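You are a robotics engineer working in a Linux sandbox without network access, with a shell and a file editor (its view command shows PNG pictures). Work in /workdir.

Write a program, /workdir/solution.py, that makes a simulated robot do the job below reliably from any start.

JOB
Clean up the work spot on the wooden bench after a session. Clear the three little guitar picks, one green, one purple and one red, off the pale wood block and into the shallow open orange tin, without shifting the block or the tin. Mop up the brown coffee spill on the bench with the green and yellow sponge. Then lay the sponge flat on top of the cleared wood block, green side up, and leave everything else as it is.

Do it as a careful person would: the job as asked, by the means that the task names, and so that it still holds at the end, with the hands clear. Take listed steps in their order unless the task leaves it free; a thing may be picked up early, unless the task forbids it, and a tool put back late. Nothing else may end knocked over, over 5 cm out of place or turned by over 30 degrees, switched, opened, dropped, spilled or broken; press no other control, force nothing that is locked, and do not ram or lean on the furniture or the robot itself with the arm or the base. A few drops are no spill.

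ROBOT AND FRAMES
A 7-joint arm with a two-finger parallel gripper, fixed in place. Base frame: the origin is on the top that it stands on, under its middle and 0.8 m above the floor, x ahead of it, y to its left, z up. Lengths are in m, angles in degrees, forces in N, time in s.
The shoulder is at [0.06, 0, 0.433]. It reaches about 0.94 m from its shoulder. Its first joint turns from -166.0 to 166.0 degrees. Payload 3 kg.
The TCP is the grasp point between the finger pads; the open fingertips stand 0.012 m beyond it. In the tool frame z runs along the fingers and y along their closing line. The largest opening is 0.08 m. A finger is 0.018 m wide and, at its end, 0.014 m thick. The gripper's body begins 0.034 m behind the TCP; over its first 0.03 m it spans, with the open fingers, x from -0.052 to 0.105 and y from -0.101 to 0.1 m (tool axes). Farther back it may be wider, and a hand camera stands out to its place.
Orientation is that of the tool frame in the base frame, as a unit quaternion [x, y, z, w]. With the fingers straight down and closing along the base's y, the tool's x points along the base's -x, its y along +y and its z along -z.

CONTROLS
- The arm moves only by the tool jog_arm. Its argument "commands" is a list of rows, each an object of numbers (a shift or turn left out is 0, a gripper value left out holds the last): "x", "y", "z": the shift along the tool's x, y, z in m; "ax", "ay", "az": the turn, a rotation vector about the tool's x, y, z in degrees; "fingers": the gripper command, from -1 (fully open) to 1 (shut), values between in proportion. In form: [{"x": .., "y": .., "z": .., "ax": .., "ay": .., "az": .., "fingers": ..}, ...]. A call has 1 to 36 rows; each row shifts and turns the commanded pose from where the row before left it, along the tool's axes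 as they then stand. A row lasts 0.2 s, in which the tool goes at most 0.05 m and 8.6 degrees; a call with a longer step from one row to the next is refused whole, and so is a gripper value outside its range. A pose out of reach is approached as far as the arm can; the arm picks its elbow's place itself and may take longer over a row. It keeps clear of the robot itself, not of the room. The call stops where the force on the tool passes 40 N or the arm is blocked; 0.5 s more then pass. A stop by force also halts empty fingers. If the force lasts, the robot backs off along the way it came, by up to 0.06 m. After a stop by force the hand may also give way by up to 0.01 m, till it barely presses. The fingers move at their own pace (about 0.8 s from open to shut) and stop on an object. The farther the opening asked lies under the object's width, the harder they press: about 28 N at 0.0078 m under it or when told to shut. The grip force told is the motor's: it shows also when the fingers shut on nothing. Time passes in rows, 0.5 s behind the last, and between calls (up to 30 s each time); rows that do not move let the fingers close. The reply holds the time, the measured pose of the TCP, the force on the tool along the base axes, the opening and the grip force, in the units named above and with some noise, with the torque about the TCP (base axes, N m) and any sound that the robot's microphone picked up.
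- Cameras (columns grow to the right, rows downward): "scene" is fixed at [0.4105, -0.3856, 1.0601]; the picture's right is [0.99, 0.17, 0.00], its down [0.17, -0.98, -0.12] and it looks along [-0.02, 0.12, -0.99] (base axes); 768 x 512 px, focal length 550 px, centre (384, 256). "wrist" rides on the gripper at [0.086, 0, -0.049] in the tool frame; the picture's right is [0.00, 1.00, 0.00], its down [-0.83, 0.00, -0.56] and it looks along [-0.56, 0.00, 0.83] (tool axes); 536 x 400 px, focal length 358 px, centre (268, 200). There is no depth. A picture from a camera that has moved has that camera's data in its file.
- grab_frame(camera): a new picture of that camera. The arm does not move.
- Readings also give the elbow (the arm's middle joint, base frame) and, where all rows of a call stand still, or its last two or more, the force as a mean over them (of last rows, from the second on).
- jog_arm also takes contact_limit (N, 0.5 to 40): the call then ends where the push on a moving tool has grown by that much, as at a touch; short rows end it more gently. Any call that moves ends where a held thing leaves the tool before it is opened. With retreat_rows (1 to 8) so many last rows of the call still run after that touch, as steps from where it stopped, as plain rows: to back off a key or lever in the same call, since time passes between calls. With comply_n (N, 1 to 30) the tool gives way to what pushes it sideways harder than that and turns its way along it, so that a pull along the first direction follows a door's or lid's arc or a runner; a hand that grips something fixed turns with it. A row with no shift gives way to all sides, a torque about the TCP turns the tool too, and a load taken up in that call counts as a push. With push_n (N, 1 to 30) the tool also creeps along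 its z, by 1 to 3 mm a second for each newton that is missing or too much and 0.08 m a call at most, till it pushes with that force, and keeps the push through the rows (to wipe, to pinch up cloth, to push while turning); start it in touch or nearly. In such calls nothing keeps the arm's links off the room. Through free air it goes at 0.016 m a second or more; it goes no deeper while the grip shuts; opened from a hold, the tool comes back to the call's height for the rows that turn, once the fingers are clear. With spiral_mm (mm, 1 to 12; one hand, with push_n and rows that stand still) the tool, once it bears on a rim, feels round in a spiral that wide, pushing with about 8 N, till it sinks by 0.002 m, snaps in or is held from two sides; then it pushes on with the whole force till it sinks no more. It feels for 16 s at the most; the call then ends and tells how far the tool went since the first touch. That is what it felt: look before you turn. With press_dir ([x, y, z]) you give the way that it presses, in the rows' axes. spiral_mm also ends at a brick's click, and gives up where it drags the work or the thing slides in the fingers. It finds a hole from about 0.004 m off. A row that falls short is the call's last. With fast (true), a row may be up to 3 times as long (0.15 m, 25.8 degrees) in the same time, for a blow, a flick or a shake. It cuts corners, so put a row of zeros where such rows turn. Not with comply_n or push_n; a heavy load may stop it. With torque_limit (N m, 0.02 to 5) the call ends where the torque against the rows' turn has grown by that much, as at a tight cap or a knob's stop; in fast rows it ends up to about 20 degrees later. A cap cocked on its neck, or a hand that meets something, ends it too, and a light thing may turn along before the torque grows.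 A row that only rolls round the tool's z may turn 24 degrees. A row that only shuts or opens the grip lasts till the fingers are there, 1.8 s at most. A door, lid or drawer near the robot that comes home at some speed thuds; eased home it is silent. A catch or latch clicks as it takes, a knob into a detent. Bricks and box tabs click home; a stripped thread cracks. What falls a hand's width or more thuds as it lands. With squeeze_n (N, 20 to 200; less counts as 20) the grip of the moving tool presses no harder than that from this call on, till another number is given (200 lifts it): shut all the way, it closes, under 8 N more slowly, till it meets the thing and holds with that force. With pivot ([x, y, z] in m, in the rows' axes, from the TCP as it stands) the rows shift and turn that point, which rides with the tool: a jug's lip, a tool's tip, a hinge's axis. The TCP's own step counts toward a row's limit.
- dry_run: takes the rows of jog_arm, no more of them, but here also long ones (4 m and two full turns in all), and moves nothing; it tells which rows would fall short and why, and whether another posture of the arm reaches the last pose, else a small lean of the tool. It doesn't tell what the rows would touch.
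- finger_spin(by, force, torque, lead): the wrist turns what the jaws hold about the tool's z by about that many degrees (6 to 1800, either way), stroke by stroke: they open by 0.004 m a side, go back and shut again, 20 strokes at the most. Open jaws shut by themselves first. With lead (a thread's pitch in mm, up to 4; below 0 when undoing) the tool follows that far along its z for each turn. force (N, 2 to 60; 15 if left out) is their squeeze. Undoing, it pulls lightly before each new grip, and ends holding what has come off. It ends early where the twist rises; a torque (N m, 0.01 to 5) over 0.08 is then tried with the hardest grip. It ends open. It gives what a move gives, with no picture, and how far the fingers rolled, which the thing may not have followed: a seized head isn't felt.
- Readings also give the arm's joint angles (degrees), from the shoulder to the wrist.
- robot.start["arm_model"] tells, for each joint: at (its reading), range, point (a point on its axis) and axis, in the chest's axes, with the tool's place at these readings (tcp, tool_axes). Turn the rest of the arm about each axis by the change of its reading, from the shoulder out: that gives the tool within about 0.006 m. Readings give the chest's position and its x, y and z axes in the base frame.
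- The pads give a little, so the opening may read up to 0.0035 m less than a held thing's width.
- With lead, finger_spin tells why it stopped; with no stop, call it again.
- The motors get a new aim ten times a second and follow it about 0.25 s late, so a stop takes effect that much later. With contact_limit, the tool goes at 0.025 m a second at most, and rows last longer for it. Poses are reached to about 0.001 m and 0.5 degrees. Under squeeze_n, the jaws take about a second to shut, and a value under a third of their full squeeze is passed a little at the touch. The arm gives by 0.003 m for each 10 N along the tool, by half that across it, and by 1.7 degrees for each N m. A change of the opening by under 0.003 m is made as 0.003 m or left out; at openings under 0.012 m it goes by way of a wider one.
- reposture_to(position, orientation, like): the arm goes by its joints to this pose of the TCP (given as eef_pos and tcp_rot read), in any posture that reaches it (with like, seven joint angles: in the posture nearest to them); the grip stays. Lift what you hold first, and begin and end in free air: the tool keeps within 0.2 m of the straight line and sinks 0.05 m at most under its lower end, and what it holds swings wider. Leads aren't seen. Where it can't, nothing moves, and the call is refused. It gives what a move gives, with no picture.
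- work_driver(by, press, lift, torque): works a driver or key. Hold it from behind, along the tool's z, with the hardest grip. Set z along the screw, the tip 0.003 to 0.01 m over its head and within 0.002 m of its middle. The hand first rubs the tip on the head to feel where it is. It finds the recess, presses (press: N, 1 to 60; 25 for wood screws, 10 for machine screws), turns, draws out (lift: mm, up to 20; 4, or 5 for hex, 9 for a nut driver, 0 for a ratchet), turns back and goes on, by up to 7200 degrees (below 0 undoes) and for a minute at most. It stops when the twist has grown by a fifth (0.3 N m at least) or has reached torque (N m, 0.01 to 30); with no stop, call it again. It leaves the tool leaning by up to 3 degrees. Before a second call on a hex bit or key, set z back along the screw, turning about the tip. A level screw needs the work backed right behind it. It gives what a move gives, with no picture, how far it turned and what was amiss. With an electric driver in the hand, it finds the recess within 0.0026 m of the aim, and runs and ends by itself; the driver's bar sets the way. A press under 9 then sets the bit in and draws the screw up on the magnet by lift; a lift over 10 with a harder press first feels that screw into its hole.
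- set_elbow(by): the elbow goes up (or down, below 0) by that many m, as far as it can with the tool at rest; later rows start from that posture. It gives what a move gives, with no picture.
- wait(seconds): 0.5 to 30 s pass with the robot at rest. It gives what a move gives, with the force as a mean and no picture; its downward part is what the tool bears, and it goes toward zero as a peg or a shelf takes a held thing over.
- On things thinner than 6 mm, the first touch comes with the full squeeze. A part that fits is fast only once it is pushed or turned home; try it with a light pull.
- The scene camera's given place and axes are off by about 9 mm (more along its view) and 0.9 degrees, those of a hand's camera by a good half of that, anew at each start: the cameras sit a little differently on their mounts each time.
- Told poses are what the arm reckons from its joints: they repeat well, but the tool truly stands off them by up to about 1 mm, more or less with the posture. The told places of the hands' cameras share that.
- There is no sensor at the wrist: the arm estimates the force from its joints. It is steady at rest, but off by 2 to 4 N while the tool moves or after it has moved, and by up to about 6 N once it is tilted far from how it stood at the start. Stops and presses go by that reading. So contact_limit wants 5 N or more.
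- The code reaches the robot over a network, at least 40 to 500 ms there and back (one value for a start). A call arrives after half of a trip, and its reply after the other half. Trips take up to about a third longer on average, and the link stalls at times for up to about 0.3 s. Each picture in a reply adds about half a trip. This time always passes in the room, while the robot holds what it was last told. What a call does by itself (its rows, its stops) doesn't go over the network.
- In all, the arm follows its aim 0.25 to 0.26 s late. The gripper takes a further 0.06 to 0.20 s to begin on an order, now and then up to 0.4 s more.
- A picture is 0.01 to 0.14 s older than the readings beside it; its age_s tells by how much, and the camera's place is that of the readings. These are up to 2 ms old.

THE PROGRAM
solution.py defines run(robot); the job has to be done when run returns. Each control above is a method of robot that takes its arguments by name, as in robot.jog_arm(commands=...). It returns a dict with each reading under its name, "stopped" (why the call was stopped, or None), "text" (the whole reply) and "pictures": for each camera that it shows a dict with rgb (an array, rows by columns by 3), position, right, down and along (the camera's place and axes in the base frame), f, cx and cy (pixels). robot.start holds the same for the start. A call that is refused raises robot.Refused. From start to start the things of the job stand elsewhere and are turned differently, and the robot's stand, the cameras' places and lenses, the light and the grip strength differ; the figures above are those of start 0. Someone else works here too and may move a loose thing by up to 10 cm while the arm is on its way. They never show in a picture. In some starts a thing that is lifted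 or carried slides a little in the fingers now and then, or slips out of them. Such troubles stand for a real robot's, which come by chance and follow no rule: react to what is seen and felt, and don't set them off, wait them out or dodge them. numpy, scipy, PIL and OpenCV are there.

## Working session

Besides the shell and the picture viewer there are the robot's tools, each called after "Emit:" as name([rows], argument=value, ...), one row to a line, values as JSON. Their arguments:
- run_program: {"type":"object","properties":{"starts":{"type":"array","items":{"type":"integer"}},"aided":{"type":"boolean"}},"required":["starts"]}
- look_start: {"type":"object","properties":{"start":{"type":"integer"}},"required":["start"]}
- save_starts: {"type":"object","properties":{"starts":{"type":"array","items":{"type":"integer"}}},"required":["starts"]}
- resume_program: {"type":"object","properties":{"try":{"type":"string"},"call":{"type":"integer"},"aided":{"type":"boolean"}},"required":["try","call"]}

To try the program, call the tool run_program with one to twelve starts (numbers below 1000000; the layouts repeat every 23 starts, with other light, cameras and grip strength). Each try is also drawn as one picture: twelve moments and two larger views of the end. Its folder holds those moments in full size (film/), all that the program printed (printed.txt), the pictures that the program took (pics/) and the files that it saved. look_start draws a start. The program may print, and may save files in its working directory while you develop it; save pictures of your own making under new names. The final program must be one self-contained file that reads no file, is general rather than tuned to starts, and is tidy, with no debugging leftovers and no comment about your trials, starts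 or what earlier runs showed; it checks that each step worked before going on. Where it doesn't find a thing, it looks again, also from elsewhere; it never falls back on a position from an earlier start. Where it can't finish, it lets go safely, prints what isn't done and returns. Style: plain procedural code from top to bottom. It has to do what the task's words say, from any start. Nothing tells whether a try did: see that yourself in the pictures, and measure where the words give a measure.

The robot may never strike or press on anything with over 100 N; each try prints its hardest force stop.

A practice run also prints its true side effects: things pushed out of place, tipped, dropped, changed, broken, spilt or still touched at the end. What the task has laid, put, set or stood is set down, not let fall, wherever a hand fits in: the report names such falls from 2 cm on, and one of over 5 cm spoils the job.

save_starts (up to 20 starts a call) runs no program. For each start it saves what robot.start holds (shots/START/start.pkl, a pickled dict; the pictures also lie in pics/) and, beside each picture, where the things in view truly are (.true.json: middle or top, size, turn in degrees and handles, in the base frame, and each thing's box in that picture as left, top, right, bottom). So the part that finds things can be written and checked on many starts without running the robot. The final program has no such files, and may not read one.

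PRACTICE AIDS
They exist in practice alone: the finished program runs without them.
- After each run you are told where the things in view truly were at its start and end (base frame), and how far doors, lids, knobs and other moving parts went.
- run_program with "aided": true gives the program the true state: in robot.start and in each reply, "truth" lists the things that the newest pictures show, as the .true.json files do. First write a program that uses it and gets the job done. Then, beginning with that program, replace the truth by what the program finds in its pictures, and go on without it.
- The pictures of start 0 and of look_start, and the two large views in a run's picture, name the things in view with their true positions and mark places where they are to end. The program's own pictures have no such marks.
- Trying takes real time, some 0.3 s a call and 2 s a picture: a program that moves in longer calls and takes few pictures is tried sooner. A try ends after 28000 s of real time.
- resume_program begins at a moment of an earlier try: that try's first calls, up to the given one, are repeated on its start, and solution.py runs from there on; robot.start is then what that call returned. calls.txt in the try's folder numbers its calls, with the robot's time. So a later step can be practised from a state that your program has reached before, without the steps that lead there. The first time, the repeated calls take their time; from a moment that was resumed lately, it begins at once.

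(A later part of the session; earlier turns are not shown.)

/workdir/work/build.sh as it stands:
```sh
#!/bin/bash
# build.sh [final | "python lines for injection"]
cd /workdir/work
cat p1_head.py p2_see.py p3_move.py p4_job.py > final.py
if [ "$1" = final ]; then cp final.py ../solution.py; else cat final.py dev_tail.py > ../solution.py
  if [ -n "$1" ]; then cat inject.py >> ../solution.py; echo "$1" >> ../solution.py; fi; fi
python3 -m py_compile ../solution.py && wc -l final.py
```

```bash
cd /workdir/work; cat p4_job.py
```

```text
# ---------------------------------------------------------------- the block and the cameras

def pick_clusters(view):
    """Groups of differently coloured, pick-like patches that could share the block, best first."""
    picks = [pick for pick in see_picks(view, rough=True)
             if 0.2 < distance(pick["xy"], SHOULDER) < 0.9]
    clusters = []
    for pick in picks:
        near = [other for other in picks[::-1] if distance(other["xy"], pick["xy"]) < 0.085]
        members = list({other["colour"]: other for other in near}.values())
        clusters.append({"xy": np.mean([member["xy"] for member in members], 0), "picks": members,
                         "score": sum(2 - member["misfit"] for member in members)})
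    clusters.sort(key=lambda cluster: -cluster["score"])
    return [cluster for index, cluster in enumerate(clusters) if cluster["score"] > 2.3
            and all(distance(cluster["xy"], other["xy"]) > 0.08 for other in clusters[:index])]


def match_picks(picks, others):
    """For each pick the same one among the others, or None; the two views may be a little off."""
    best, best_score = [None] * len(picks), 0.0
    for pick, other in itertools.product(picks, others):
        shift, matches, score = other["xy"] - pick["xy"], [], 0.0
        for one in picks:
            match = min(others, key=lambda near: distance(near["xy"], one["xy"] + shift))
            same = (distance(match["xy"], one["xy"] + shift) < 0.007
                    and abs(wrap(match["yaw"] - one["yaw"])) < 12)
            matches.append(match if same else None)
            score += same * (1 + 0.5 * (match["colour"] == one["colour"]))
        if score > best_score and np.linalg.norm(shift) < 0.03:
            best, best_score = matches, score
    return best


def fit_mount(views, sightings):
    """The shift and turn of the hand's camera at which all views agree on the picks' places."""
    spread, level = np.array([0.005] * 3 + [0.009] * 3), BLOCK[2] + PICK_THICKNESS / 2
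    tracks = list(zip(*(match_picks(max(sightings, key=len), picks) for picks in sightings)))

    def misses(mount):
        result = [[]]
        for track in tracks:
            places = np.array([to_plane(remount(view, mount), pick["pixel"], level)
                               for view, pick in zip(views, track) if pick is not None])
            if len(places) > 2:
                result.append((places - places.mean(0)).ravel() / 0.0003)
        return np.concatenate(result)

    def softened(mount):
        errors = misses(mount)
        return np.concatenate([mount / spread, errors / (1 + errors ** 2) ** 0.25])

    mount = least_squares(softened, np.zeros(6), x_scale=spread).x
    agreeing = np.abs(misses(mount)) < 2.5
    return mount if agreeing.sum() >= 8 and agreeing.mean() > 0.7 else None


def picks_on_block_level(view):
    return [pick for pick in see_picks(view)
            if pick["on_wood"] and BLOCK[2] / 2 < pick["z"] < BLOCK[2] + 0.025]


def survey_block(job, xy):
    """Look at the picks from four sides, to set the hand's camera right and find the block."""
    views, sightings = [], []
    for twist, height in ((180, 0.16), (95, 0.12), (190, 0.075), (275, 0.12)):
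        views.append(look_at(job, xy, BLOCK[2], height, twists=[twist]))
        sightings.append(picks_on_block_level(views[-1]))
        if not sightings[0]:
            return None
        if len(sightings[-1]) >= len(sightings[0]):
            xy = np.mean([pick["xy"] for pick in sightings[-1]], 0)
    mount = fit_mount(views, sightings)
    if mount is None:
        return None
    views = [remount(view, mount) for view in views]
    seen = [dict(pick, xy=to_plane(view, pick["pixel"], BLOCK[2]))
            for view, sighting in zip(views, sightings) for pick in sighting]
    picks = [pick for pick in seen
             if sum(distance(pick["xy"], other["xy"]) < 0.004 for other in seen) > 1]

    def under_picks(middles, yaw):
        return np.all([outside(dict(pick, yaw=yaw), BLOCK, middles) < 0 for pick in picks], 0)

    guess = {"xy": np.mean([pick["xy"] for pick in picks], 0), "yaw": 0.0, "z": 0.0}
    block = fit_block(views, guess, 0.075, 90, under_picks)
    if block["score"] < FAINT_EDGES:
        return None
    job.update(mount=mount, block=block, along_bench=block["yaw"])
    return views, picks


def survey(job):
    """Find the block by the picks on it, and the other things roughly."""
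    start = job["robot"].start
    start_view = scene_view(job, start["pictures"]["scene"], start)
    job["scene_middle"] = to_plane(start_view, start_view["centre"], 0.0)
    result = None
    for view in itertools.chain([start_view], far_views(job, None)):
        for cluster in pick_clusters(view)[:2]:
            swing_to(job, heading(cluster["xy"] - SHOULDER[:2]), distance(cluster["xy"], SHOULDER))
            result = survey_block(job, cluster["xy"])
            if result is not None:
                break
        if result is not None:
            break
    else:
        raise Unfinished("the picks weren't found")
    views, picks = result
    shifts = [pick["xy"] - glimpse["xy"] for pick in picks for glimpse in cluster["picks"]
              if pick["colour"] == glimpse["colour"]]
    if "arm" in view and shifts and np.linalg.norm(np.median(shifts, 0)) < 0.05:
        job["scene_shift"] = at_height(np.median(shifts, 0), 0.0)
    job["calibrated"] = True
    start_view = scene_view(job, start["pictures"]["scene"], start)
    for view in [start_view, *views]:
        note_free_space(job, view)
    for view in (start_view, look(job, "scene")):
        for name, see in (("tin", see_tin), ("sponge", see_sponge), ("spill", see_spill)):
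            thing = see(view)
            if thing is not None and job[name] is None:
                job[name] = dict(thing, z=0.0)


def find_block(job):
    """Find the cleared block anew by its edges; tells whether it was seen well."""
    block = job["block"]
    for slant in (32.0, 15.5, 15.5, 15.5) if job["held"] is None else (15.5, 15.5, 15.5):
        aim, across = block["xy"], block["yaw"] + 90 - heading(block["xy"] - SHOULDER[:2])
        # Crosswise in the picture, all of it fits into the strip that a held sponge leaves free.
        twists = sorted((across + np.array([0, 180]) - 45) % 360 + 45,
                        key=lambda twist: abs(twist - to_polar(job["pose"])[3]))
        views = [look_at(job, aim, BLOCK[2], 0.18, twists=[twist], slant=slant) for twist in twists]
        block = fit_block(views, block, 0.11, 45)
        needed = FAINT_EDGES if distance(block["xy"], job["block"]["xy"]) < 0.006 else CLEAR_EDGES
        if distance(block["xy"], aim) < 0.015 and block["score"] > needed:
            job["block"] = block
            return True
    return False


# ---------------------------------------------------------------- the picks

def loose_picks(job, view, rough=False):
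    """The picks outside the tin that the view shows, each on the block or on the bench."""
    picks = []
    for pick in see_picks(view, rough):
        on_block = to_plane(view, pick["pixel"], BLOCK[2] + PICK_THICKNESS / 2)
        on_bench = to_plane(view, pick["pixel"], PICK_THICKNESS / 2)
        if pick["z"] > BLOCK[2] / 2 and outside(job["block"], BLOCK, on_block) < 0.004:
            picks.append(dict(pick, xy=on_block, z=BLOCK[2]))
        elif (pick["on_wood"] or is_in_spill(job, on_bench)) and not is_in_tin(job, view, pick):
            if rough or -0.04 < pick["z"] < BLOCK[2] / 2:
                picks.append(dict(pick, xy=on_bench, z=0.0))
    return picks


def is_in_spill(job, xy):
    return job["spill"] is not None and distance(xy, job["spill"]["xy"]) < job["spill"]["length"]


def is_in_tin(job, view, pick):
    return outside(job["tin"], TIN, to_plane(view, pick["pixel"], TIN_FLOOR)) < 0


def tin_shows_all_picks(job):
    """Look for the picks' colours in the tin, from several sides since they may glare."""
    tin = find(job, "tin", see_tin)
    views = (look_at(job, tin["xy"], 0.0, 0.12, twists=[twist]) for twist in (100, 190, 280))
    return any(colours_in_tin(view, tin) == set(PICK_COLOURS)
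               for view in itertools.chain([tin["view"]], views))


def see_upright_picks(job, views):
    """Picks on their edges: thin, lone cross-sections through which the views see no wood."""
    span = np.arange(-0.36, 0.36, 0.0015)
    places = job["block"]["xy"] + grid(span, span)
    levels = np.where(outside(job["block"], BLOCK, places) < 0, BLOCK[2], 0.0)
    points = np.column_stack([places, levels + TIPPING_HEIGHT])
    shown = np.array([sample(view, view["shown"], points) for view in views])
    tints = np.array([sample(view, view["tint"], points) for view in views])
    tinted = shown & (np.linalg.norm(tints, axis=2) > 0.22)
    solid = tinted.sum(0) >= np.maximum(3, 0.75 * shown.sum(0))
    solid &= (outside(job["tin"], TIN, places) > 0.006) & (distance(places, SHOULDER) > 0.25)
    joined = ndimage.binary_dilation(solid.reshape(len(span), -1), iterations=4)
    labels, count = ndimage.label(joined)
    found = []
    for label in range(1, count + 1):
        own = solid & (labels.ravel() == label)
        middle, sides, yaw = cv2.minAreaRect(np.float32(places[own] * 1000))
        tint = np.median(tints[:, own][tinted[:, own]], 0)
        coloured = np.linalg.norm(tint + WOOD_TINT) > 0.2 and pick_colour(tint) is not None
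        if coloured and 10 < max(sides) < 34 and min(sides) < 11:
            found.append({"xy": np.array(middle) / 1000, "yaw": yaw + 90 * (sides[1] > sides[0]),
                          "z": levels[own].max(), "score": tinted[:, own].sum()})
    return sorted(found, key=lambda pick: -pick["score"])


def find_upright_pick(job, views):
    """A pick on its edge that the views hint at, and that close looks from all round confirm."""
    for glimpse in see_upright_picks(job, views)[:2]:
        close = [look_at(job, glimpse["xy"], glimpse["z"], 0.12, twists=[twist])
                 for twist in (360, 290, 225, 160, 95)]
        for pick in see_upright_picks(job, close):
            if distance(pick["xy"], glimpse["xy"]) < 0.008:
                return pick
    return None


def tip_over(job, pick):
    """Lay an upright pick flat by a push with the shut fingers; tells whether there was room."""
    ways, yaws, offsets = grid(np.arange(0, 360, 30), np.arange(0, 360, 30), (0, -0.007, 0.007)).T
    ahead, aside = towards(pick["yaw"] + ways), towards(pick["yaw"] + ways + 90)
    strokes = [make_poses(pick["xy"] + aside * offsets[:, None] + ahead * along,
                          pick["z"] + TIPPING_HEIGHT + FINGERTIP, pick["yaw"] + yaws)
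               for along in (-0.034, -0.015, 0.004)]
    fingers = np.vstack([finger_points(0.0), finger_roots(0.0)])
    costs = sum(rate_poses(job, poses, fingers, margin=0.002) for poses in strokes)
    costs += turning_cost(job, strokes[0]) + np.abs(offsets) / 0.005 - np.abs(wrap(ways, 180)) / 15
    # It should fall well onto the block, or well away from it.
    landing = outside(job["block"], BLOCK, pick["xy"] + 0.02 * ahead)
    costs += np.clip(landing if pick["z"] else -landing, -0.03, 0.03) / 0.01
    if np.isinf(costs.min()):
        return False
    start, _, end = (poses[np.argmin(costs)] for poses in strokes)
    travel(job, above(job, start, 0.05))
    set_opening(job, 0.0)
    if not touch_down(job, raised(start, 0.03), start[2], 0.005):
        follow(job, [end], step=0.005, contact_limit=6)
    rise(job, 0.05)
    set_opening(job, OPEN)
    job["left_at"] = pick["xy"]
    return True


def confirm_picks(job, view, checked):
    """The picks that a closer look shows where the view gives a glimpse of one."""
    for glimpse in loose_picks(job, view, rough=True):
        xy = glimpse["xy"]
        tries = sum(distance(xy, old) < 0.03 for old in checked)
        near = min(distance(xy, job[name]["xy"]) for name in ("block", "tin")) < 0.45
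        if glimpse["misfit"] < 1.2 and near and tries < 2:
            checked.append(xy)
            picks = loose_picks(job, look_at(job, xy, glimpse["z"], 0.13))
            if picks:
                return picks
    return []


def search_picks(job):
    """Look for picks that have got astray: near the block and the tin first, then farther off."""
    find_block(job)
    for _ in range(3):
        spots = [spot for spot in (job["left_at"], job["block"]["xy"], job["tin"]["xy"])
                 if spot is not None]
        views, checked = [], []
        for twist, spot in itertools.product((180, 275, 95, 360), spots):
            views.append(look_at(job, spot, 0.0, 0.2, twists=[twist]))
            picks = confirm_picks(job, views[-1], checked)
            if picks:
                return picks
        upright = find_upright_pick(job, views)
        if upright is None or not tip_over(job, upright):
            break
    for view in far_views(job, None):
        picks = confirm_picks(job, view, checked)
        if picks:
            return picks
    return []


def pinch_across(pick, yaw, offset):
    """The pose with this yaw at which the fingers would meet the pick, and its width there."""
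    frame = {"xy": pick["xy"], "yaw": yaw}
    along, across = in_frame(frame, from_frame(pick, PICK_OUTLINE)).T
    touching = (across < across.min() + 0.0006, across > across.max() - 0.0006)
    middle = (np.mean([along[side].mean() for side in touching]) + offset,
              (across.min() + across.max()) / 2)
    return make_poses(from_frame(frame, middle), pick["z"] + FINGERTIP, yaw), np.ptp(across)


def rate_pinches(job, poses, on_bench):
    fingers = np.vstack([finger_points(0.032), finger_roots(0.032)])
    if not on_bench:
        return rate_poses(job, poses, fingers, ("block",), lift=0.006) / 2
    # With the fingertips on the bench, the gripper's body only just clears the block.
    roomy, tight = (rate_poses(job, poses, fingers, lift=0.006, margin=margin) / 2
                    for margin in (0.005, 0.001))
    hidden = outside(job["block"], BLOCK, poses[:, :2] + 0.04 * towards(poses[:, 3])) < 0.01
    return np.minimum(roomy, tight + 2) + 6 * hidden


def plan_pinch(job, pick, picks):
    """The best way to take a pick by its edges: the pose, the pick's width there, and a cost."""
    on_bench = pick["z"] == 0
    neighbours = [from_frame(other, PICK_OUTLINE) for other in picks
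                  if distance(other["xy"], pick["xy"]) > 0.006 and other["z"] == pick["z"]]
    if on_bench:
        neighbours += [corners(job["block"], BLOCK, 0.002), corners(job["tin"], TIN, 0.002)]
    failed = [yaw for xy, yaw in job["failed"] if distance(xy, pick["xy"]) < 0.012]
    options = []
    for yaw, offset in grid(pick["yaw"] + np.arange(1, 360, 2.0),
                            (0.0, -0.004, 0.004) if on_bench else (0.0,)):
        pose, width = pinch_across(pick, yaw, offset)
        tips = place_points(pose[None], finger_points(width + 0.007))[0]
        room = min((outside_outline(other, tips).min() for other in neighbours), default=1.0)
< truncated lines 308-452 >
...o be in it."""
    tin = find(job, "tin", see_tin)
    # Views from all round show how low the hand may go near the tin.
    for twist in (365, 275, 185, 95):
        look_at(job, tin["xy"], 0.0, 0.2, twists=[twist])
    for _ in range(16):
        if job["opening"] < OPEN:
            set_opening(job, OPEN)
        picks = loose_picks(job, look_at(job, job["block"]["xy"], BLOCK[2], 0.12))
        if not picks and (len(job["delivered"]) >= len(PICK_COLOURS) or tin_shows_all_picks(job)):
            return True
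        picks = picks or search_picks(job)
        if not picks:
            return False
        pick = hover_over_pick(job, picks)
        if pick is not None:
            take_pick(job, pick)
        if job["held"] is not None:
            put_pick(job)
    raise Unfinished("a pick won't stay in the fingers")


# ---------------------------------------------------------------- the sponge

def sponge_points(sponge, pose):
    """The sponge in the axes of a tool that holds it at this pose."""
    length, width, height = SPONGE
    points = box_points((-length / 2, length / 2), (-width / 2, width / 2), (0, height),
                        spacing=0.015)
    points = np.column_stack([from_frame(sponge, points[:, :2]), sponge["z"] + points[:, 2]])
    return (points - pose[:3]) @ tool_axes(pose)


def held_sponge_points(pitch):
    """The same for a sponge that is held at its middle, with this pitch."""
    sponge = {"xy": np.zeros(2), "yaw": 0.0, "z": 0.0}
    return sponge_points(sponge, make_poses(sponge["xy"], SPONGE_HOLD, 0.0, pitch))


def plan_grasp(job, sponge, pitch_costs):
    """The best pose to hold a sponge across its width, with one of these pitches, and its cost."""
    turns, pitches = grid((0, 180), list(pitch_costs)).T
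    poses = make_poses(sponge["xy"], sponge["z"] + SPONGE_HOLD, sponge["yaw"] + turns, pitches)
    costs = rate_poses(job, poses, finger_points(OPEN), ("sponge",)) + turning_cost(job, poses)
    costs += [pitch_costs[pitch] for pitch in pitches]
    return poses[np.argmin(costs)], costs.min()


def plan_shift(job, pitch_costs):
    """Two poses between which the sponge, held by an end, is carried to where it can be grasped."""
    sponge = job["sponge"]
    offset, skew, turn, pitch, roll = grid(
        np.linspace(-0.036, 0.036, 13), (0, -10, 10, -20, 20), (0, 180),
        (0, -15, 15, 25, 35), (0, -8, 8, -14, 14)).T
    starts = make_poses(sponge["xy"] + offset[:, None] * towards(sponge["yaw"]),
                        sponge["z"] + SPONGE_HOLD + np.abs(roll) * 0.0003,
                        sponge["yaw"] + turn + skew, pitch, roll)
    costs = np.abs(offset) / 0.02 + np.abs(skew) / 8 + np.abs(pitch) / 25 + np.abs(roll) / 8
    costs += turning_cost(job, starts) + rate_poses(job, starts, finger_points(OPEN), ("sponge",))
    # Both pads have to bear on the sponge, and the gripper's body has to stay off it.
    costs[np.abs(offset) + SPONGE[1] / 2 * np.tan(np.radians(np.abs(skew))) > 0.041] = np.inf
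    usable = [index for index in np.argsort(costs)[:np.isfinite(costs).sum()]
              if sponge_points(sponge, starts[index])[:, 2].min() > -0.033]
    # The way towards any of these places stays on the bench.
    aims = [job[name]["xy"] for name in ("block", "tin", "spill")]
    aims += [(one + other) / 2 for one, other in itertools.combinations(aims, 2)]
    shifts, shift_costs = [], []
    for aim, length in itertools.product(aims, (0.03, 0.05, 0.07, 0.09, 0.12)):
        way = towards(heading(aim - sponge["xy"]))
        grasps = [plan_grasp(job, dict(sponge, xy=sponge["xy"] + way * along), pitch_costs)[1]
                  for along in (length - 0.015, length)]
        shifts.append(way * length)
        shift_costs.append(min(max(grasps), 12) + length / 0.05)
    best, best_cost = None, np.inf
    for start, cost in zip(starts[usable[:20]], costs[usable[:20]]):
        parts = np.vstack([sponge_points(sponge, start), finger_points(OPEN), finger_roots(OPEN)])
        ways = np.array([np.linspace(start, shifted(start, shift), 7)[1:] for shift in shifts])
        risks = rate_poses(job, ways.reshape(-1, 6), parts, ("sponge",)).reshape(len(ways), -1)
        totals = cost + 3 * risks.max(1) + shift_costs
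        if totals.min() < best_cost:
            best, best_cost = (start, ways[np.argmin(totals), -1]), totals.min()
    if best is None:
        raise Unfinished("the hand can't get at the sponge")
    return best


def grasp_sponge(job, pose):
    """Close the fingers on the sponge, if a look from above shows it still in its place."""
    sponge = job["sponge"]
    travel(job, raised(pose, 0.07))
    seen = see_sponge(look(job))
    if (seen is None or distance(seen["xy"], sponge["xy"]) > 0.007
            or abs(wrap(seen["yaw"] - sponge["yaw"], 180)) > 7):
        job["sponge"] = seen or sponge
        return
    touch_down(job, raised(pose, 0.069), pose[2], 0.005)
    if is_at(job, pose, 0.004):
        set_opening(job, SPONGE_SQUEEZED)
    if is_gripping(job):
        job["held"], job["sponge"] = {"points": sponge_points(sponge, pose), "from": pose}, None
    else:
        set_opening(job, OPEN)
        rise(job, 0.04)


def shift_sponge(job, pitch_costs):
    start, end = plan_shift(job, pitch_costs)
    sponge = job["sponge"]
    grasp_sponge(job, start)
    if job["held"] is not None:
        move(job, [raised(start, 0.008), raised(end, 0.008), end], step=0.008)
        set_opening(job, OPEN)
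        job["sponge"] = dict(sponge, xy=sponge["xy"] + end[:2] - start[:2])
        rise(job, 0.05)


def take_sponge(job, pitch_costs):
    """Grasp the sponge and lift it, first shifting it if the hand can't get at its middle."""
    for _ in range(8):
        pose, cost = plan_grasp(job, find(job, "sponge", see_sponge), pitch_costs)
        if np.isinf(cost):
            shift_sponge(job, pitch_costs)
            continue
        grasp_sponge(job, pose)
        if job["held"] is not None:
            rise(job, 0.035)
            if not lost_sponge(job):
                return
    raise Unfinished("the sponge can't be grasped")


def lost_sponge(job):
    """Whether the hand is empty; a sponge that has slipped out is to be looked for where it did."""
    if job["held"] is None and job["sponge"] is None and job["opening"] < OPEN:
        job["sponge"] = {"xy": job["left_at"], "yaw": job["pose"][3], "z": 0.0}
        rise(job, 0.05)
        set_opening(job, OPEN)
    return job["held"] is None


def set_sponge_down(job, pose):
    """Lower the sponge to the pose and let go if it comes to rest there; tells whether it did."""
    travel(job, raised(pose, 0.03))
    if lost_sponge(job):
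        return False
    level = pose[2] - SPONGE_HOLD
    touched = touch_down(job, raised(pose, 0.029), level + FINGERTIP - 0.003, 0.004)
    rests = touched and is_at(job, pose, 0.018)
    if rests:
        set_opening(job, OPEN)
        job["sponge"] = {"xy": pose[:2], "yaw": pose[3], "z": level}
    rise(job, 0.04)
    return rests


def put_sponge_aside(job):
    """Set the sponge down where it was used for wiping, if it is still in hand."""
    if not lost_sponge(job):
        rest = job["rest"]
        set_sponge_down(job, make_poses(rest, SPONGE_HOLD, rest[3], job["held"]["from"][4]))


def on_block(job):
    return dict(job["block"], z=BLOCK[2])


# ---------------------------------------------------------------- the spill

def plan_wipe(job, stain, pitch):
    """A loop of poses that rubs the sponge over all of the stain's points, and its cost."""
    parts = np.vstack([held_sponge_points(pitch), finger_points(SPONGE_SQUEEZED)])
    middle = (stain.min(0) + stain.max(0)) / 2
    shifts = grid(*[np.linspace(-0.024, 0.024, 5)] * 2)
    shifts = shifts[np.argsort(np.linalg.norm(shifts, axis=1), kind="stable")]
    spokes, parts_of_way = towards(np.arange(0, 360, 30)), np.linspace(0, 1, 6)
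    level, best, best_cost = SPONGE_HOLD - 0.004, None, np.inf
    for yaw in np.arange(0, 360, 15):
        poses = make_poses(middle + shifts, level, yaw, pitch)
        free = np.isfinite(rate_poses(job, poses, parts, ("sponge",)))
        if not free.any():
            continue
        home, frame = middle + shifts[np.argmax(free)], {"xy": middle, "yaw": yaw}
        local = in_frame(frame, stain)
        rim = local[(local @ spokes.T).argmax(0)]
        beyond_sponge = rim - np.clip(rim, (-0.028, -0.016), (0.028, 0.016))
        ends = from_frame(frame, beyond_sponge + 0.008 * spokes)
        rays = home + (ends - home)[:, None] * parts_of_way[:, None]
        poses = make_poses(rays.reshape(-1, 2), level, yaw, pitch)
        costs = rate_poses(job, poses, parts, ("sponge",), 0.0).reshape(rays.shape[:2])
        last = np.cumprod(np.isfinite(costs), 1).sum(1) - 1
        loop = rays[np.arange(len(rays)), last]
        rubs = sum(outside({"xy": place, "yaw": yaw}, SPONGE, stain) < -0.006 for place in loop)
        path = make_poses(np.vstack([home, loop]), level, yaw, pitch)
        cost = 150 * np.mean(1 - np.minimum(rubs, 3) / 3)
        cost += (costs[np.arange(len(rays)), last].mean() + turning_cost(job, path[0])) / 2
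        if cost < best_cost:
            best, best_cost = path, cost
    return best, best_cost


def wipe(job, path):
    """Press the sponge on the bench and rub it round the loop; tells whether it stayed in hand."""
    home, loop = path[0], list(path[1:])
    down = (np.array([0, 0, -1]) @ tool_axes(home)).tolist()
    travel(job, raised(home, 0.035))
    if job["held"] is not None:
        touch_down(job, raised(home, 0.034), FINGERTIP + 0.004, 0.004)
    for way in (1, -1, 1):
        if job["held"] is not None:
            poses = [raised(pose, job["pose"][2] - pose[2]) for pose in loop[::way] * 2 + [home]]
            follow(job, poses, step=0.014, push_n=5, press_dir=down)
    rise(job, 0.035)
    return job["held"] is not None


def spill_is_gone(job, points):
    """Look till its points have shown clean: the sponge hides many, and shadows look brown too."""
    spill, clean = job["spill"], np.zeros(len(points), bool)
    for height, twists in ((0.17, None), (0.17, None), (0.22, None),
                           (0.22, [280]), (0.22, [190]), (0.22, [100])):
        view = look_at(job, points[~clean].mean(0), 0.0, height, twists, slant=11.0)
        clean |= see_clean(view, spill, points)
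        if clean.mean() > 0.99:
            return True
    return False


def pitches_for_block(job):
    """The pitches with which a sponge can be laid on the block, and their costs."""
    return {pitch: abs(pitch) / 12 for pitch in SPONGE_PITCHES
            if np.isfinite(plan_grasp(job, on_block(job), {pitch: 0})[1])}


def mop_spill(job):
    """Wipe till the spill's place looks clean; tells whether it does."""
    if job["stain"] is None:
        job["stain"] = find(job, "spill", see_spill)["outline"]
    # A wipe that leaves some of the coffee may also have spread it.
    for margin in (0.002, 0.014, 0.014, 0.014):
        points = points_within(job["stain"], margin)
        if lost_sponge(job):
            costs = {pitch: cost + plan_wipe(job, points, pitch)[1]
                     for pitch, cost in pitches_for_block(job).items()}
            least = min(costs.values(), default=np.inf)
            if np.isinf(least):
                raise Unfinished("the sponge can't be brought to the spill")
            take_sponge(job, {pitch: cost for pitch, cost in costs.items() if cost < least + 3})
        path, _ = plan_wipe(job, points, job["held"]["from"][4])
        if path is None:
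            raise Unfinished("the sponge can't be brought to the spill")
        job["rest"] = path[0]
        if wipe(job, path) and spill_is_gone(job, points):
            return True
        # The sponge works its way up in the fingers, so each wipe gets a new grasp.
        put_sponge_aside(job)
    return False


# ---------------------------------------------------------------- the sponge on the block

def lies_on_block(job, sponge):
    along, across = np.abs(in_frame(job["block"], sponge["xy"]))
    askew = abs(wrap(sponge["yaw"] - job["block"]["yaw"], 180))
    return sponge["z"] > BLOCK[2] / 2 and along < 0.025 and across < 0.008 and askew < 12


def lay_sponge(job):
    for _ in range(7):
        if lost_sponge(job):
            sponge = find(job, "sponge", see_sponge)
            if lies_on_block(job, sponge):
                return True
            found = sponge["z"] < BLOCK[2] / 2 and find_block(job)
            take_sponge(job, pitches_for_block(job))
            found = found or find_block(job)
        else:
            found = find_block(job)
        if lost_sponge(job):
            continue
        pose, cost = plan_grasp(job, on_block(job), {job["held"]["from"][4]: 0})
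        if not (found and np.isfinite(cost) and set_sponge_down(job, pose)):
            put_sponge_aside(job)
    raise Unfinished("the sponge doesn't stay on the block")


# ---------------------------------------------------------------- the job

def let_go(job):
    """Put back whatever is held, and raise the hand."""
    if job["held"] is not None:
        pose = job["held"]["from"]
        travel(job, raised(pose, 0.03))
        if touch_down(job, raised(pose, 0.029), pose[2] - 0.004, 0.004) or is_at(job, pose, 0.004):
            set_opening(job, job["opening"] + (0.008 if job["opening"] < SPONGE_SQUEEZED else 0.04))
    for height in (0.06, 0.2):
        if job["pose"][2] < height:
            rise(job, height - job["pose"][2])


def attempt(job, step):
    """Carry out a step, beginning it anew with empty hands where the arm meets something."""
    for again in (False, True, True, True):
        try:
            if again:
                let_go(job)
            return step(job)
        except Blocked:
            continue
    raise Unfinished("the arm keeps meeting something on its way")


def run(robot):
    job = {"robot": robot, "opening": OPEN, "held": None, "left_at": None,
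           "calibrated": False, "mount": np.zeros(6), "scene_shift": np.zeros(3),
           "heights": np.full(MAP_COUNT[0] * MAP_COUNT[1], MAP_LEVELS[-1]), "berth": BERTH,
           "along_bench": None, "block": None, "tin": None, "sponge": None, "spill": None,
           "stain": None, "delivered": [], "failed": []}
    take_reading(job, robot.start)
    steps = {"putting all picks into the tin": clear_picks, "mopping up the spill": mop_spill,
             "laying the sponge on the block": lay_sponge}
    undone = list(steps)
    try:
        attempt(job, survey)
        for name, step in steps.items():
            if attempt(job, step):
                undone.remove(name)
    except (Unfinished, robot.Refused) as trouble:
        print(f"Stopped, as {trouble}.")
    try:
        let_go(job)
    except (Unfinished, robot.Refused) as trouble:
        print(f"The hand couldn't be drawn back, as {trouble}.")
    print("Not done, or not seen to be: " + "; ".join(undone) + "." if undone else "All done.")
```

```bash
cd /workdir/work; ./build.sh; sed -n 305,455p p4_job.py
```

```text
1730 final.py
        pose, width = pinch_across(pick, yaw, offset)
        tips = place_points(pose[None], finger_points(width + 0.007))[0]
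        room = min((outside_outline(other, tips).min() for other in neighbours), default=1.0)
        # Parallel to one of its long flanks a pick sits firmest.
        skew = abs(wrap(yaw + 90 - pick["yaw"], 180))
        cost = np.interp(skew, (0, 23, 34, 60, 72, 90), (1.0, 0, 2.5, 4, 2.5, 2))
        cost += np.interp(room, (-0.01, 0, 0.002, 0.005), (30, 8, 2, 0)) + abs(offset) / 0.002
        cost += sum(1.5 * (abs(wrap(yaw - old, period)) < 12)
                    for old in failed for period in (180, 360))
        if not on_bench:
            overhang = outside(job["block"], BLOCK, tips).reshape(2, -1).min(1).max()
            cost += np.interp(overhang, (-0.005, 0.002), (0, 1.5))
        options.append((pose, width, cost))
    poses, widths, costs = map(np.array, zip(*options))
    costs += turning_cost(job, poses) + pick["misfit"] + rate_pinches(job, poses, on_bench)
    best = np.argmin(costs)
    return poses[best], widths[best], costs[best]


def hover_over_pick(job, picks):
    """Bring the hand over the easiest pick; gives that pick as seen from there, or None."""
    pick = min(picks, key=lambda pick: plan_pinch(job, pick, picks)[2])
    for looks in range(5):
        pose, width, cost = plan_pinch(job, pick, picks)
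        if np.isinf(cost):
            raise Unfinished("the fingers can't get at a pick")
        hover = above(job, pose, 0.05)
        turn = abs(wrap(hover[3] - job["pose"][3]))
        if looks and distance(hover, job["pose"]) < 0.008 and turn < 10:
            return dict(pick, pinch=pose, width=width)
        travel(job, hover)
        picks = loose_picks(job, look(job))
        if not picks:
            break
        seen = min(picks, key=lambda other: distance(other["xy"], pick["xy"]))
        misread = (distance(seen["xy"], pick["xy"]) < 0.005 and seen["misfit"] > pick["misfit"]
                   and abs(wrap(seen["yaw"] - pick["yaw"])) > 12)
        pick = pick if misread else seen
    job["failed"].append((pick["xy"], pose[3]))
    return None


def take_pick(job, pick):
    """Pinch the pick by its edges, with the fingertips on what it lies on, and lift it."""
    pose, width = pick["pinch"], pick["width"]
    set_opening(job, width + 0.007)
    move(job, [raised(pose, 0.007)], step=0.015)
    touched = touch_down(job, raised(pose, 0.006), pose[2] - 0.005, 0.001)
    if touched and job["pose"][2] > pose[2] + 0.0008:
        touched = touch_down(job, raised(pose, job["pose"][2] - pose[2]), pose[2] - 0.005, 0.001)
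    if touched and is_at(job, pose, 0.003):
        # A hard squeeze would make the pick jump out, so the fingers stop just under its width.
        set_opening(job, (width if width > 0.026 else PICK_NARROWEST) - 0.0034)
        if job["reading"]["gripper_force"] < 5 and width > 0.026:
            set_opening(job, PICK_NARROWEST - 0.0034)
    if is_gripping(job):
        outline = at_height(from_frame(pick, PICK_OUTLINE), pick["z"])
        job["held"] = {"points": (outline - pose[:3]) @ tool_axes(pose), "from": pose}
    else:
        # A fingertip that has ridden up on the pick would flip it by opening there.
        rise(job, 0.004)
        set_opening(job, width + 0.007)
    rise(job, 0.03)
    if job["held"] is None:
        job["failed"].append((pick["xy"], pose[3]))


def plan_release(job):
    """Where to let go of the held pick: low in the tin, and beside the others if it can be."""
    tin = job["tin"]
    parts = np.vstack([job["held"]["points"], finger_points(job["opening"] + 0.011)])
    for falls, pitches, rolls in (PLAIN_RELEASES, CRAMPED_RELEASES):
        along, across, fall, turn, pitch, roll = grid(
            np.linspace(-0.028, 0.028, 9), np.linspace(-0.021, 0.021, 7), falls,
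            np.arange(0, 360, 15), pitches, rolls).T
        places = from_frame(tin, np.column_stack([along, across]))
        poses = make_poses(places, 0.0, tin["yaw"] + turn, pitch, roll)
        placed = place_points(poses, parts)
        poses[:, 2] = TIN_FLOOR + fall - placed[..., 2].min(1)
        # The pick has to be within the walls, and so have the fingers where they pass the rim.
        bound = placed[..., 2] + poses[:, 2:3] < TIN[2] + 0.004
        bound[:, :len(PICK_OUTLINE)] = True
        room = np.where(bound, -outside(tin, TIN, placed), 1).min(1) - TIN_WALL
        costs = np.abs(pitch) / 12 + np.abs(roll) / 8 + fall / 0.005 + turning_cost(job, poses)
        costs += np.interp(room, (0.002, 0.007), (2, 0))
        costs += np.interp(distance(poses, tin["xy"]), (0, 0.025), (0.5, 0))
        for spot in job["delivered"]:
            costs += np.interp(distance(poses, tin["xy"] + spot), (0.005, 0.03), (2.5, 0))
        fitting = np.flatnonzero(room > 0.002)
        for index in np.array_split(fitting[np.argsort(costs[fitting])], 8):
            totals = costs[index] + rate_poses(job, poses[index], parts, ("tin",), lift=0.025)
            if np.isfinite(totals).any():
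                return poses[index[np.argmin(totals)]]
    raise Unfinished("the hand can't get into the tin")


def plan_entry(job, hover):
    """The pose from which the pick goes level to the hover: beside the tin, if there is room."""
    sides = grid((-1, -0.5, 0, 0.5, 1), (-1, -0.5, 0, 0.5, 1))
    spots = sides[np.abs(sides).max(1) == 1] * (np.array(TIN[:2]) / 2 + 0.03)
    entries = np.vstack([hover, make_poses(from_frame(job["tin"], spots), *hover[2:])])
    ways = raised(np.linspace(entries, hover, 5, endpoint=False, axis=1), -0.008)
    risks = rate_poses(job, ways.reshape(-1, 6), carried_points(job), ("tin",), lift=0.008)
    costs = 3 * risks.reshape(len(ways), -1).max(1) + distance(entries, job["pose"]) / 0.03
    costs[0] += 4
    return entries[np.argmin(costs)]


def put_pick(job):
    """Set the held pick down in the tin, and see that the tin has stayed under it."""
    for tries in range(4):
        tin = find(job, "tin", see_tin) if tries else job["tin"]
        if job["held"] is None:
            return
        pose = plan_release(job)
        hover = above(job, pose, max(OVER_TIN - pose[2], 0.025))
        travel(job, hover if tries else plan_entry(job, hover))
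        if job["held"] is None:
            return
        if not tries:
            move(job, [hover], step=0.025)
            if not tin_is_in_place(look(job), tin):
                continue
        touch_down(job, raised(pose, 0.024), pose[2], 0.005)
        released = job["held"] is not None and is_at(job, pose, 0.006)
        if released:
            set_opening(job, job["opening"] + 0.011)
        elif job["held"] is not None:
            job["berth"] += 1
        rise(job, 0.025)
        rise(job, 0.035)
        if released:
            set_opening(job, OPEN)
            tin = find(job, "tin", see_tin)
            if outside(tin, TIN, pose) < 0 and not lies_beside_tin(job):
                job["delivered"].append(pose[:2] - tin["xy"])
        if job["held"] is None:
            return
    raise Unfinished("the pick can't be set down in the tin")


def lies_beside_tin(job):
    return any(pick["z"] == 0 and outside(job["tin"], TIN, pick["xy"]) < 0.03
               for pick in loose_picks(job, job["tin"]["view"]))


def clear_picks(job):
    """Take the picks to the tin one by one; tells whether all are known to be in it."""
    tin = find(job, "tin", see_tin)
    # Views from all round show how low the hand may go near the tin.
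    for twist in (365, 275, 185, 95):
```

Emit:
run_program(starts=[225,235,236,237,238,239])

```text
start 225: the program ran to its end; ended at 398 s after 284 calls; force stops 0; side effects: none; picture: runs/043_start225/film.png
truly, at the start (base frame, m): guitar pick middle [0.353, 0.143, 0.046], turned -140.0 degrees; orange pick tin middle [0.108, 0.269, 0.01], turned 39.0 degrees; guitar pick middle [0.382, 0.128, 0.046], turned 0.0 degrees; guitar pick middle [0.408, 0.127, 0.046], turned -109.0 degrees; sponge middle [0.61, 0.037, 0.016]; wood block middle [0.382, 0.13, 0.023], turned 0.0 degrees; egg shaker middle [0.572, 0.15, 0.02], turned 30.0 degrees; metronome tempo weight middle [0.662, 0.255, 0.14], slid to 0.04 (shut 0.0, open 0.075)
truly, at the end (base frame, m): guitar pick middle [0.11, 0.281, 0.006], turned -59.0 degrees; orange pick tin middle [0.108, 0.269, 0.01], turned 38.0 degrees; guitar pick middle [0.097, 0.285, 0.007], turned -150.0 degrees; sponge middle [0.379, 0.132, 0.061]; wood block middle [0.381, 0.13, 0.023], turned 1.0 degrees; backup drive copy key middle [0.365, 0.332, 0.053], slid to -0.0 (shut 0.0, open 0.002); backup drive erase key middle [0.435, 0.332, 0.053], slid to -0.0 (shut 0.0, open 0.002); egg shaker middle [0.572, 0.15, 0.02], turned 30.0 degrees; rechargeable cell middle [0.145, 0.161, 0.006], turned 0.0 degrees; backup drive middle [0.4, 0.39, 0.025], turned 0.0 degrees; metronome tempo weight middle [0.662, 0.255, 0.14], slid to 0.04 (shut 0.0, open 0.075); metronome release switch middle [0.662, 0.229, 0.036], turned to -7.0 degrees (shut -7.0, open 7.0); metronome pendulum middle [0.662, 0.26, 0.047], turned to -0.0 degrees (shut -32.0, open 32.0); metronome middle [0.662, 0.293, 0.11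], turned 0.0 degrees; mug middle [0.14, 0.45, 0.048], turned 40.0 degrees
truly, parts that move: metronome tempo weight slides from 0 (shut) to 75 (open) mm: 40 at the start, 40 to 40 on the way, 40 at the end; backup drive copy key slides from 0 (shut) to 2 (open) mm: -0 at the start, -0 to -0 on the way, -0 at the end; backup drive erase key slides from 0 (shut) to 2 (open) mm: -0 at the start, -0 to -0 on the way, -0 at the end; metronome release switch turns from -7 (shut) to 7 (open) degrees: -7 at the start, -7 to -7 on the way, -7 at the end; metronome pendulum turns from -32 (shut) to 32 (open) degrees: -0 at the start, -0 to -0 on the way, -0 at the end; cell charger refresh key slides from 0 (shut) to 2 (open) mm: -0 at the start, -0 to -0 on the way, -0 at the end; lead tester test key slides from 0 (shut) to 2 (open) mm: -0 at the start, -0 to -0 on the way, -0 at the end; cell tester test key slides from 0 (shut) to 2 (open) mm: -0 at the start, -0 to -0 on the way, -0 at the end
All done.
t 397.9 cpu 31

start 235: the program ran to its end; ended at 304 s after 186 calls; force stops 1, the hardest at 40 N; side effects: none; picture: runs/043_start235/film.png
truly, at the start (base frame, m): guitar pick middle [0.298, 0.495, 0.046], turned -21.0 degrees; orange pick tin middle [0.21, 0.18, 0.01], turned -149.0 degrees; guitar pick middle [0.326, 0.507, 0.046], turned 45.0 degrees; guitar pick middle [0.361, 0.542, 0.046], turned 45.0 degrees; sponge middle [0.413, 0.39, 0.016]; wood block middle [0.325, 0.508, 0.023], turned 45.0 degrees; backup drive copy key middle [0.13, 0.599, 0.053], slid to -0.0 (shut 0.0, open 0.002); rechargeable cell middle [0.135, 0.362, 0.006], turned 45.0 degrees; rechargeable cell middle [0.11, 0.337, 0.006], turned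 45.0 degrees; mug middle [-0.113, 0.523, 0.048], turned 85.0 degrees; rechargeable cell middle [0.085, 0.311, 0.006], turned 45.0 degrees; backup drive erase key middle [0.179, 0.648, 0.053], slid to -0.0 (shut 0.0, open 0.002); rechargeable cell middle [0.059, 0.286, 0.006], turned 45.0 degrees; cell tester test key middle [-0.012, 0.248, 0.031], slid to -0.0 (shut 0.0, open 0.002); backup drive middle [0.113, 0.665, 0.025], turned 45.0 degrees; cell tester middle [-0.036, 0.247, 0.014], turned 45.0 degrees
truly, at the end (base frame, m): sponge middle [0.324, 0.509, 0.061]; wood block middle [0.324, 0.508, 0.023], turned 45.0 degrees; egg shaker middle [0.445, 0.657, 0.02], turned 75.0 degrees; backup drive middle [0.113, 0.665, 0.025], turned 45.0 degrees; metronome release switch middle [0.452, 0.777, 0.036], turned to -7.0 degrees (shut -7.0, open 7.0); metronome pendulum middle [0.431, 0.798, 0.047], turned to -0.0 degrees (shut -32.0, open 32.0); metronome middle [0.408, 0.821, 0.11], turned 45.0 degrees; cell tester test key middle [-0.012, 0.248, 0.031], slid to -0.0 (shut 0.0, open 0.002); mug middle [-0.113, 0.523, 0.048], turned 85.0 degrees
truly, parts that move: backup drive copy key slides from 0 (shut) to 2 (open) mm: -0 at the start, -0 to -0 on the way, -0 at the end; backup drive erase key slides from 0 (shut) to 2 (open) mm: -0 at the start, -0 to -0 on the way, -0 at the end; cell tester test key slides from 0 (shut) to 2 (open) mm: -0 at the start, -0 to -0 on the way, -0 at the end; metronome pendulum turns from -32 (shut) to 32 (open) degrees: -0 at the start, -0 to -0 on the way, -0 at the end; metronome release switch turns from -7 (shut) to 7 (open) degrees: -7 at the start, -7 to -7 on the way, -7 at the end
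All done.
t 304.0 cpu 29

start 236: the program ran to its end; ended at 294 s after 201 calls; force stops 0; side effects: none; picture: runs/043_start236/film.png
truly, at the start (base frame, m): guitar pick middle [0.466, 0.12, 0.046], turned 58.0 degrees; orange pick tin middle [0.366, 0.17, 0.01], turned 0.0 degrees; guitar pick middle [0.526, 0.128, 0.046], turned 0.0 degrees; guitar pick middle [0.59, 0.131, 0.046], turned -164.0 degrees; sponge middle [0.505, -0.103, 0.016]; wood block middle [0.526, 0.13, 0.023], turned 0.0 degrees; backup drive copy key middle [0.415, 0.332, 0.053], slid to -0.0 (shut 0.0, open 0.002); backup drive erase key middle [0.485, 0.332, 0.053], slid to -0.0 (shut 0.0, open 0.002); backup drive middle [0.45, 0.39, 0.025], turned 0.0 degrees; rechargeable cell middle [0.289, 0.16, 0.006], turned 0.0 degrees; rechargeable cell middle [0.253, 0.16, 0.006], turned 0.0 degrees; rechargeable cell middle [0.217, 0.16, 0.006], turned 0.0 degrees; rechargeable cell middle [0.181, 0.16, 0.006], turned 0.0 degrees; mug middle [0.19, 0.45, 0.048], turned 40.0 degrees; egg shaker middle [0.716, 0.15, 0.02], turned 30.0 degrees; metronome tempo weight middle [0.806, 0.255, 0.14], slid to 0.04 (shut 0.0, open 0.075)
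truly, at the end (base frame, m): orange pick tin middle [0.366, 0.17, 0.01], turned 0.0 degrees; sponge middle [0.525, 0.129, 0.061]; wood block middle [0.525, 0.129, 0.023], turned 0.0 degrees; backup drive erase key middle [0.485, 0.332, 0.053], slid to -0.0 (shut 0.0, open 0.002); egg shaker middle [0.716, 0.15, 0.02], turned 30.0 degrees; rechargeable cell middle [0.289, 0.16, 0.006], turned 0.0 degrees; rechargeable cell middle [0.253, 0.16, 0.006], turned 0.0 degrees; backup drive middle [0.45, 0.39, 0.025], turned 0.0 degrees; metronome tempo weight middle [0.806, 0.255, 0.14], slid to 0.04 (shut 0.0, open 0.075); rechargeable cell middle [0.217, 0.16, 0.006], turned 0.0 degrees; metronome release switch middle [0.806, 0.229, 0.036], turned to -7.0 degrees (shut -7.0, open 7.0); metronome pendulum middle [0.806, 0.26, 0.047], turned to -0.0 degrees (shut -32.0, open 32.0); rechargeable cell middle [0.181, 0.16, 0.006], turned 0.0 degrees; metronome middle [0.806, 0.293, 0.11], turned 0.0 degrees
truly, parts that move: backup drive copy key slides from 0 (shut) to 2 (open) mm: -0 at the start, -0 to -0 on the way, -0 at the end; backup drive erase key slides from 0 (shut) to 2 (open) mm: -0 at the start, -0 to -0 on the way, -0 at the end; metronome tempo weight slides from 0 (shut) to 75 (open) mm: 40 at the start, 40 to 40 on the way, 40 at the end; metronome release switch turns from -7 (shut) to 7 (open) degrees: -7 at the start, -7 to -7 on the way, -7 at the end; metronome pendulum turns from -32 (shut) to 32 (open) degrees: -0 at the start, -0 to -0 on the way, -0 at the end; cell tester test key slides from 0 (shut) to 2 (open) mm: -0 at the start, -0 to -0 on the way, -0 at the end
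All done.
t 293.6 cpu 28

start 237: the program ran to its end; ended at 312 s after 208 calls; force stops 0; side effects: none; picture: runs/043_start237/film.png
truly, at the start (base frame, m): guitar pick middle [0.65, 0.079, 0.046], turned 0.0 degrees; orange pick tin middle [0.66, 0.195, 0.01], turned -56.0 degrees; guitar pick middle [0.7, 0.079, 0.046], turned 0.0 degrees; guitar pick middle [0.75, 0.079, 0.046], turned 0.0 degrees; sponge middle [0.889, -0.027, 0.016]; wood block middle [0.7, 0.081, 0.023], turned 0.0 degrees; rechargeable cell middle [0.427, 0.112, 0.006], turned 0.0 degrees; rechargeable cell middle [0.391, 0.112, 0.006], turned 0.0 degrees; rechargeable cell middle [0.463, 0.112, 0.006], turned 0.0 degrees; rechargeable cell middle [0.355, 0.112, 0.006], turned 0.0 degrees
truly, at the end (base frame, m): guitar pick middle [0.641, 0.179, 0.006], turned 101.0 degrees; orange pick tin middle [0.66, 0.195, 0.01], turned -57.0 degrees; guitar pick middle [0.668, 0.192, 0.005], turned 14.0 degrees; guitar pick middle [0.646, 0.199, 0.005], turned 11.0 degrees; sponge middle [0.701, 0.08, 0.061]; wood block middle [0.701, 0.081, 0.023], turned 0.0 degrees; egg shaker middle [0.89, 0.101, 0.02], turned 30.0 degrees; rechargeable cell middle [0.463, 0.112, 0.006], turned 0.0 degrees; rechargeable cell middle [0.427, 0.112, 0.006], turned 0.0 degrees; metronome tempo weight middle [0.98, 0.206, 0.14], slid to 0.04 (shut 0.0, open 0.075); rechargeable cell middle [0.391, 0.112, 0.006], turned 0.0 degrees; metronome release switch middle [0.98, 0.18, 0.036], turned to -7.0 degrees (shut -7.0, open 7.0); backup drive middle [0.75, 0.39, 0.025], turned 0.0 degrees; metronome pendulum middle [0.98, 0.211, 0.047], turned to -0.0 degrees (shut -32.0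, open 32.0); metronome middle [0.98, 0.244, 0.11], turned 0.0 degrees; rechargeable cell middle [0.355, 0.112, 0.006], turned 0.0 degrees
truly, parts that move: cell tester test key slides from 0 (shut) to 2 (open) mm: -0 at the start, -0 to -0 on the way, -0 at the end; backup drive copy key slides from 0 (shut) to 2 (open) mm: -0 at the start, -0 to -0 on the way, -0 at the end; cell charger refresh key slides from 0 (shut) to 2 (open) mm: -0 at the start, -0 to -0 on the way, -0 at the end; backup drive erase key slides from 0 (shut) to 2 (open) mm: -0 at the start, -0 to -0 on the way, -0 at the end; metronome tempo weight slides from 0 (shut) to 75 (open) mm: 40 at the start, 40 to 40 on the way, 40 at the end; metronome release switch turns from -7 (shut) to 7 (open) degrees: -7 at the start, -7 to -7 on the way, -7 at the end; metronome pendulum turns from -32 (shut) to 32 (open) degrees: -0 at the start, -0 to -0 on the way, -0 at the end; metronome winding key turns from 0 (shut) to 360 (open) degrees: 0 at the start, 0 to 0 on the way, 0 at the end
All done.
t 311.5 cpu 33

start 238: the program ran to its end; ended at 281 s after 190 calls; force stops 0; side effects: none; picture: runs/043_start238/film.png
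truly, at the start (base frame, m): guitar pick middle [0.526, 0.078, 0.046], turned 0.0 degrees; orange pick tin middle [0.544, 0.181, 0.01], turned 0.0 degrees; guitar pick middle [0.576, 0.078, 0.046], turned 0.0 degrees; guitar pick middle [0.636, 0.093, 0.046], turned 145.0 degrees; sponge middle [0.54, -0.085, 0.016]; wood block middle [0.576, 0.08, 0.023], turned 0.0 degrees; backup drive copy key middle [0.465, 0.282, 0.053], slid to -0.0 (shut 0.0, open 0.002); backup drive erase key middle [0.535, 0.282, 0.053], slid to -0.0 (shut 0.0, open 0.002); backup drive middle [0.5, 0.34, 0.025], turned 0.0 degrees; backup drive cord middle [0.542, 0.523, 0.034]; rechargeable cell middle [0.339, 0.11, 0.006], turned 0.0 degrees; mug middle [0.24, 0.4, 0.048], turned 40.0 degrees; rechargeable cell middle [0.303, 0.11, 0.006], turned 0.0 degrees; rechargeable cell middle [0.267, 0.11, 0.006], turned 0.0 degrees; rechargeable cell middle [0.231, 0.11, 0.006], turned 0.0 degrees; egg shaker middle [0.766, 0.1, 0.02], turned 30.0 degrees
truly, at the end (base frame, m): guitar pick middle [0.546, 0.171, 0.006], turned 23.0 degrees; orange pick tin middle [0.544, 0.181, 0.01], turned -1.0 degrees; guitar pick middle [0.545, 0.165, 0.005], turned 158.0 degrees; guitar pick middle [0.534, 0.157, 0.006], turned -144.0 degrees; sponge middle [0.577, 0.079, 0.061]; wood block middle [0.576, 0.08, 0.023], turned 0.0 degrees; egg shaker middle [0.766, 0.1, 0.02], turned 30.0 degrees; rechargeable cell middle [0.339, 0.11, 0.006], turned 0.0 degrees; rechargeable cell middle [0.303, 0.11, 0.006], turned 0.0 degrees; backup drive middle [0.5, 0.34, 0.025], turned 0.0 degrees; rechargeable cell middle [0.267, 0.11, 0.006], turned 0.0 degrees; metronome release switch middle [0.856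, 0.179, 0.036], turned to -7.0 degrees (shut -7.0, open 7.0); metronome pendulum middle [0.856, 0.21, 0.047], turned to -0.0 degrees (shut -32.0, open 32.0); rechargeable cell middle [0.231, 0.11, 0.006], turned 0.0 degrees; metronome middle [0.856, 0.243, 0.11], turned 0.0 degrees; cell tester test key middle [0.154, 0.134, 0.031], slid to -0.0 (shut 0.0, open 0.002)
truly, parts that move: backup drive copy key slides from 0 (shut) to 2 (open) mm: -0 at the start, -0 to -0 on the way, -0 at the end; backup drive erase key slides from 0 (shut) to 2 (open) mm: -0 at the start, -0 to -0 on the way, -0 at the end; metronome pendulum turns from -32 (shut) to 32 (open) degrees: -0 at the start, -0 to -0 on the way, -0 at the end; metronome release switch turns from -7 (shut) to 7 (open) degrees: -7 at the start, -7 to -7 on the way, -7 at the end; cell tester test key slides from 0 (shut) to 2 (open) mm: -0 at the start, -0 to -0 on the way, -0 at the end
All done.
t 281.2 cpu 30

start 239: the program ran to its end; ended at 270 s after 202 calls; force stops 0; side effects: none; picture: runs/043_start239/film.png
truly, at the start (base frame, m): guitar pick middle [0.534, 0.092, 0.046], turned 9.0 degrees; orange pick tin middle [0.346, 0.241, 0.01], turned -50.0 degrees; guitar pick middle [0.558, 0.078, 0.046], turned 0.0 degrees; guitar pick middle [0.494, 0.069, 0.046], turned 44.0 degrees; sponge middle [0.688, -0.139, 0.016]; wood block middle [0.558, 0.08, 0.023], turned 0.0 degrees; egg shaker middle [0.748, 0.1, 0.02], turned 30.0 degrees; rechargeable cell middle [0.321, 0.11, 0.006], turned 0.0 degrees; rechargeable cell middle [0.285, 0.11, 0.006], turned 0.0 degrees
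truly, at the end (base frame, m): guitar pick middle [0.341, 0.234, 0.005], turned 47.0 degrees; orange pick tin middle [0.346, 0.241, 0.01], turned -51.0 degrees; guitar pick middle [0.362, 0.247, 0.005], turned 77.0 degrees; guitar pick middle [0.335, 0.226, 0.006], turned 92.0 degrees; sponge middle [0.557, 0.08, 0.061]; wood block middle [0.558, 0.08, 0.023], turned 0.0 degrees; backup drive erase key middle [0.535, 0.282, 0.053], slid to -0.0 (shut 0.0, open 0.002); backup drive copy key middle [0.465, 0.282, 0.053], slid to -0.0 (shut 0.0, open 0.002); egg shaker middle [0.748, 0.1, 0.02], turned 30.0 degrees; backup drive middle [0.5, 0.34, 0.025], turned 0.0 degrees; metronome tempo weight middle [0.838, 0.205, 0.14], slid to 0.04 (shut 0.0, open 0.075); rechargeable cell middle [0.249, 0.11, 0.006], turned 0.0 degrees; metronome release switch middle [0.838, 0.179, 0.036], turned to -7.0 degrees (shut -7.0, open 7.0); metronome pendulum middle [0.838, 0.21, 0.047], turned to -0.0 degrees (shut -32.0, open 32.0); metronome middle [0.838, 0.243, 0.11], turned 0.0 degrees; rechargeable cell middle [0.213, 0.11, 0.006], turned 0.0 degrees
truly, parts that move: backup drive erase key slides from 0 (shut) to 2 (open) mm: -0 at the start, -0 to -0 on the way, -0 at the end; backup drive copy key slides from 0 (shut) to 2 (open) mm: -0 at the start, -0 to -0 on the way, -0 at the end; metronome tempo weight slides from 0 (shut) to 75 (open) mm: 40 at the start, 40 to 40 on the way, 40 at the end; metronome release switch turns from -7 (shut) to 7 (open) degrees: -7 at the start, -7 to -7 on the way, -7 at the end; metronome pendulum turns from -32 (shut) to 32 (open) degrees: -0 at the start, -0 to -0 on the way, -0 at the end; cell tester test key slides from 0 (shut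) to 2 (open) mm: -0 at the start, -0 to -0 on the way, -0 at the end; cell charger refresh key slides from 0 (shut) to 2 (open) mm: -0 at the start, -0 to -0 on the way, -0 at the end
All done.
t 269.8 cpu 27
```

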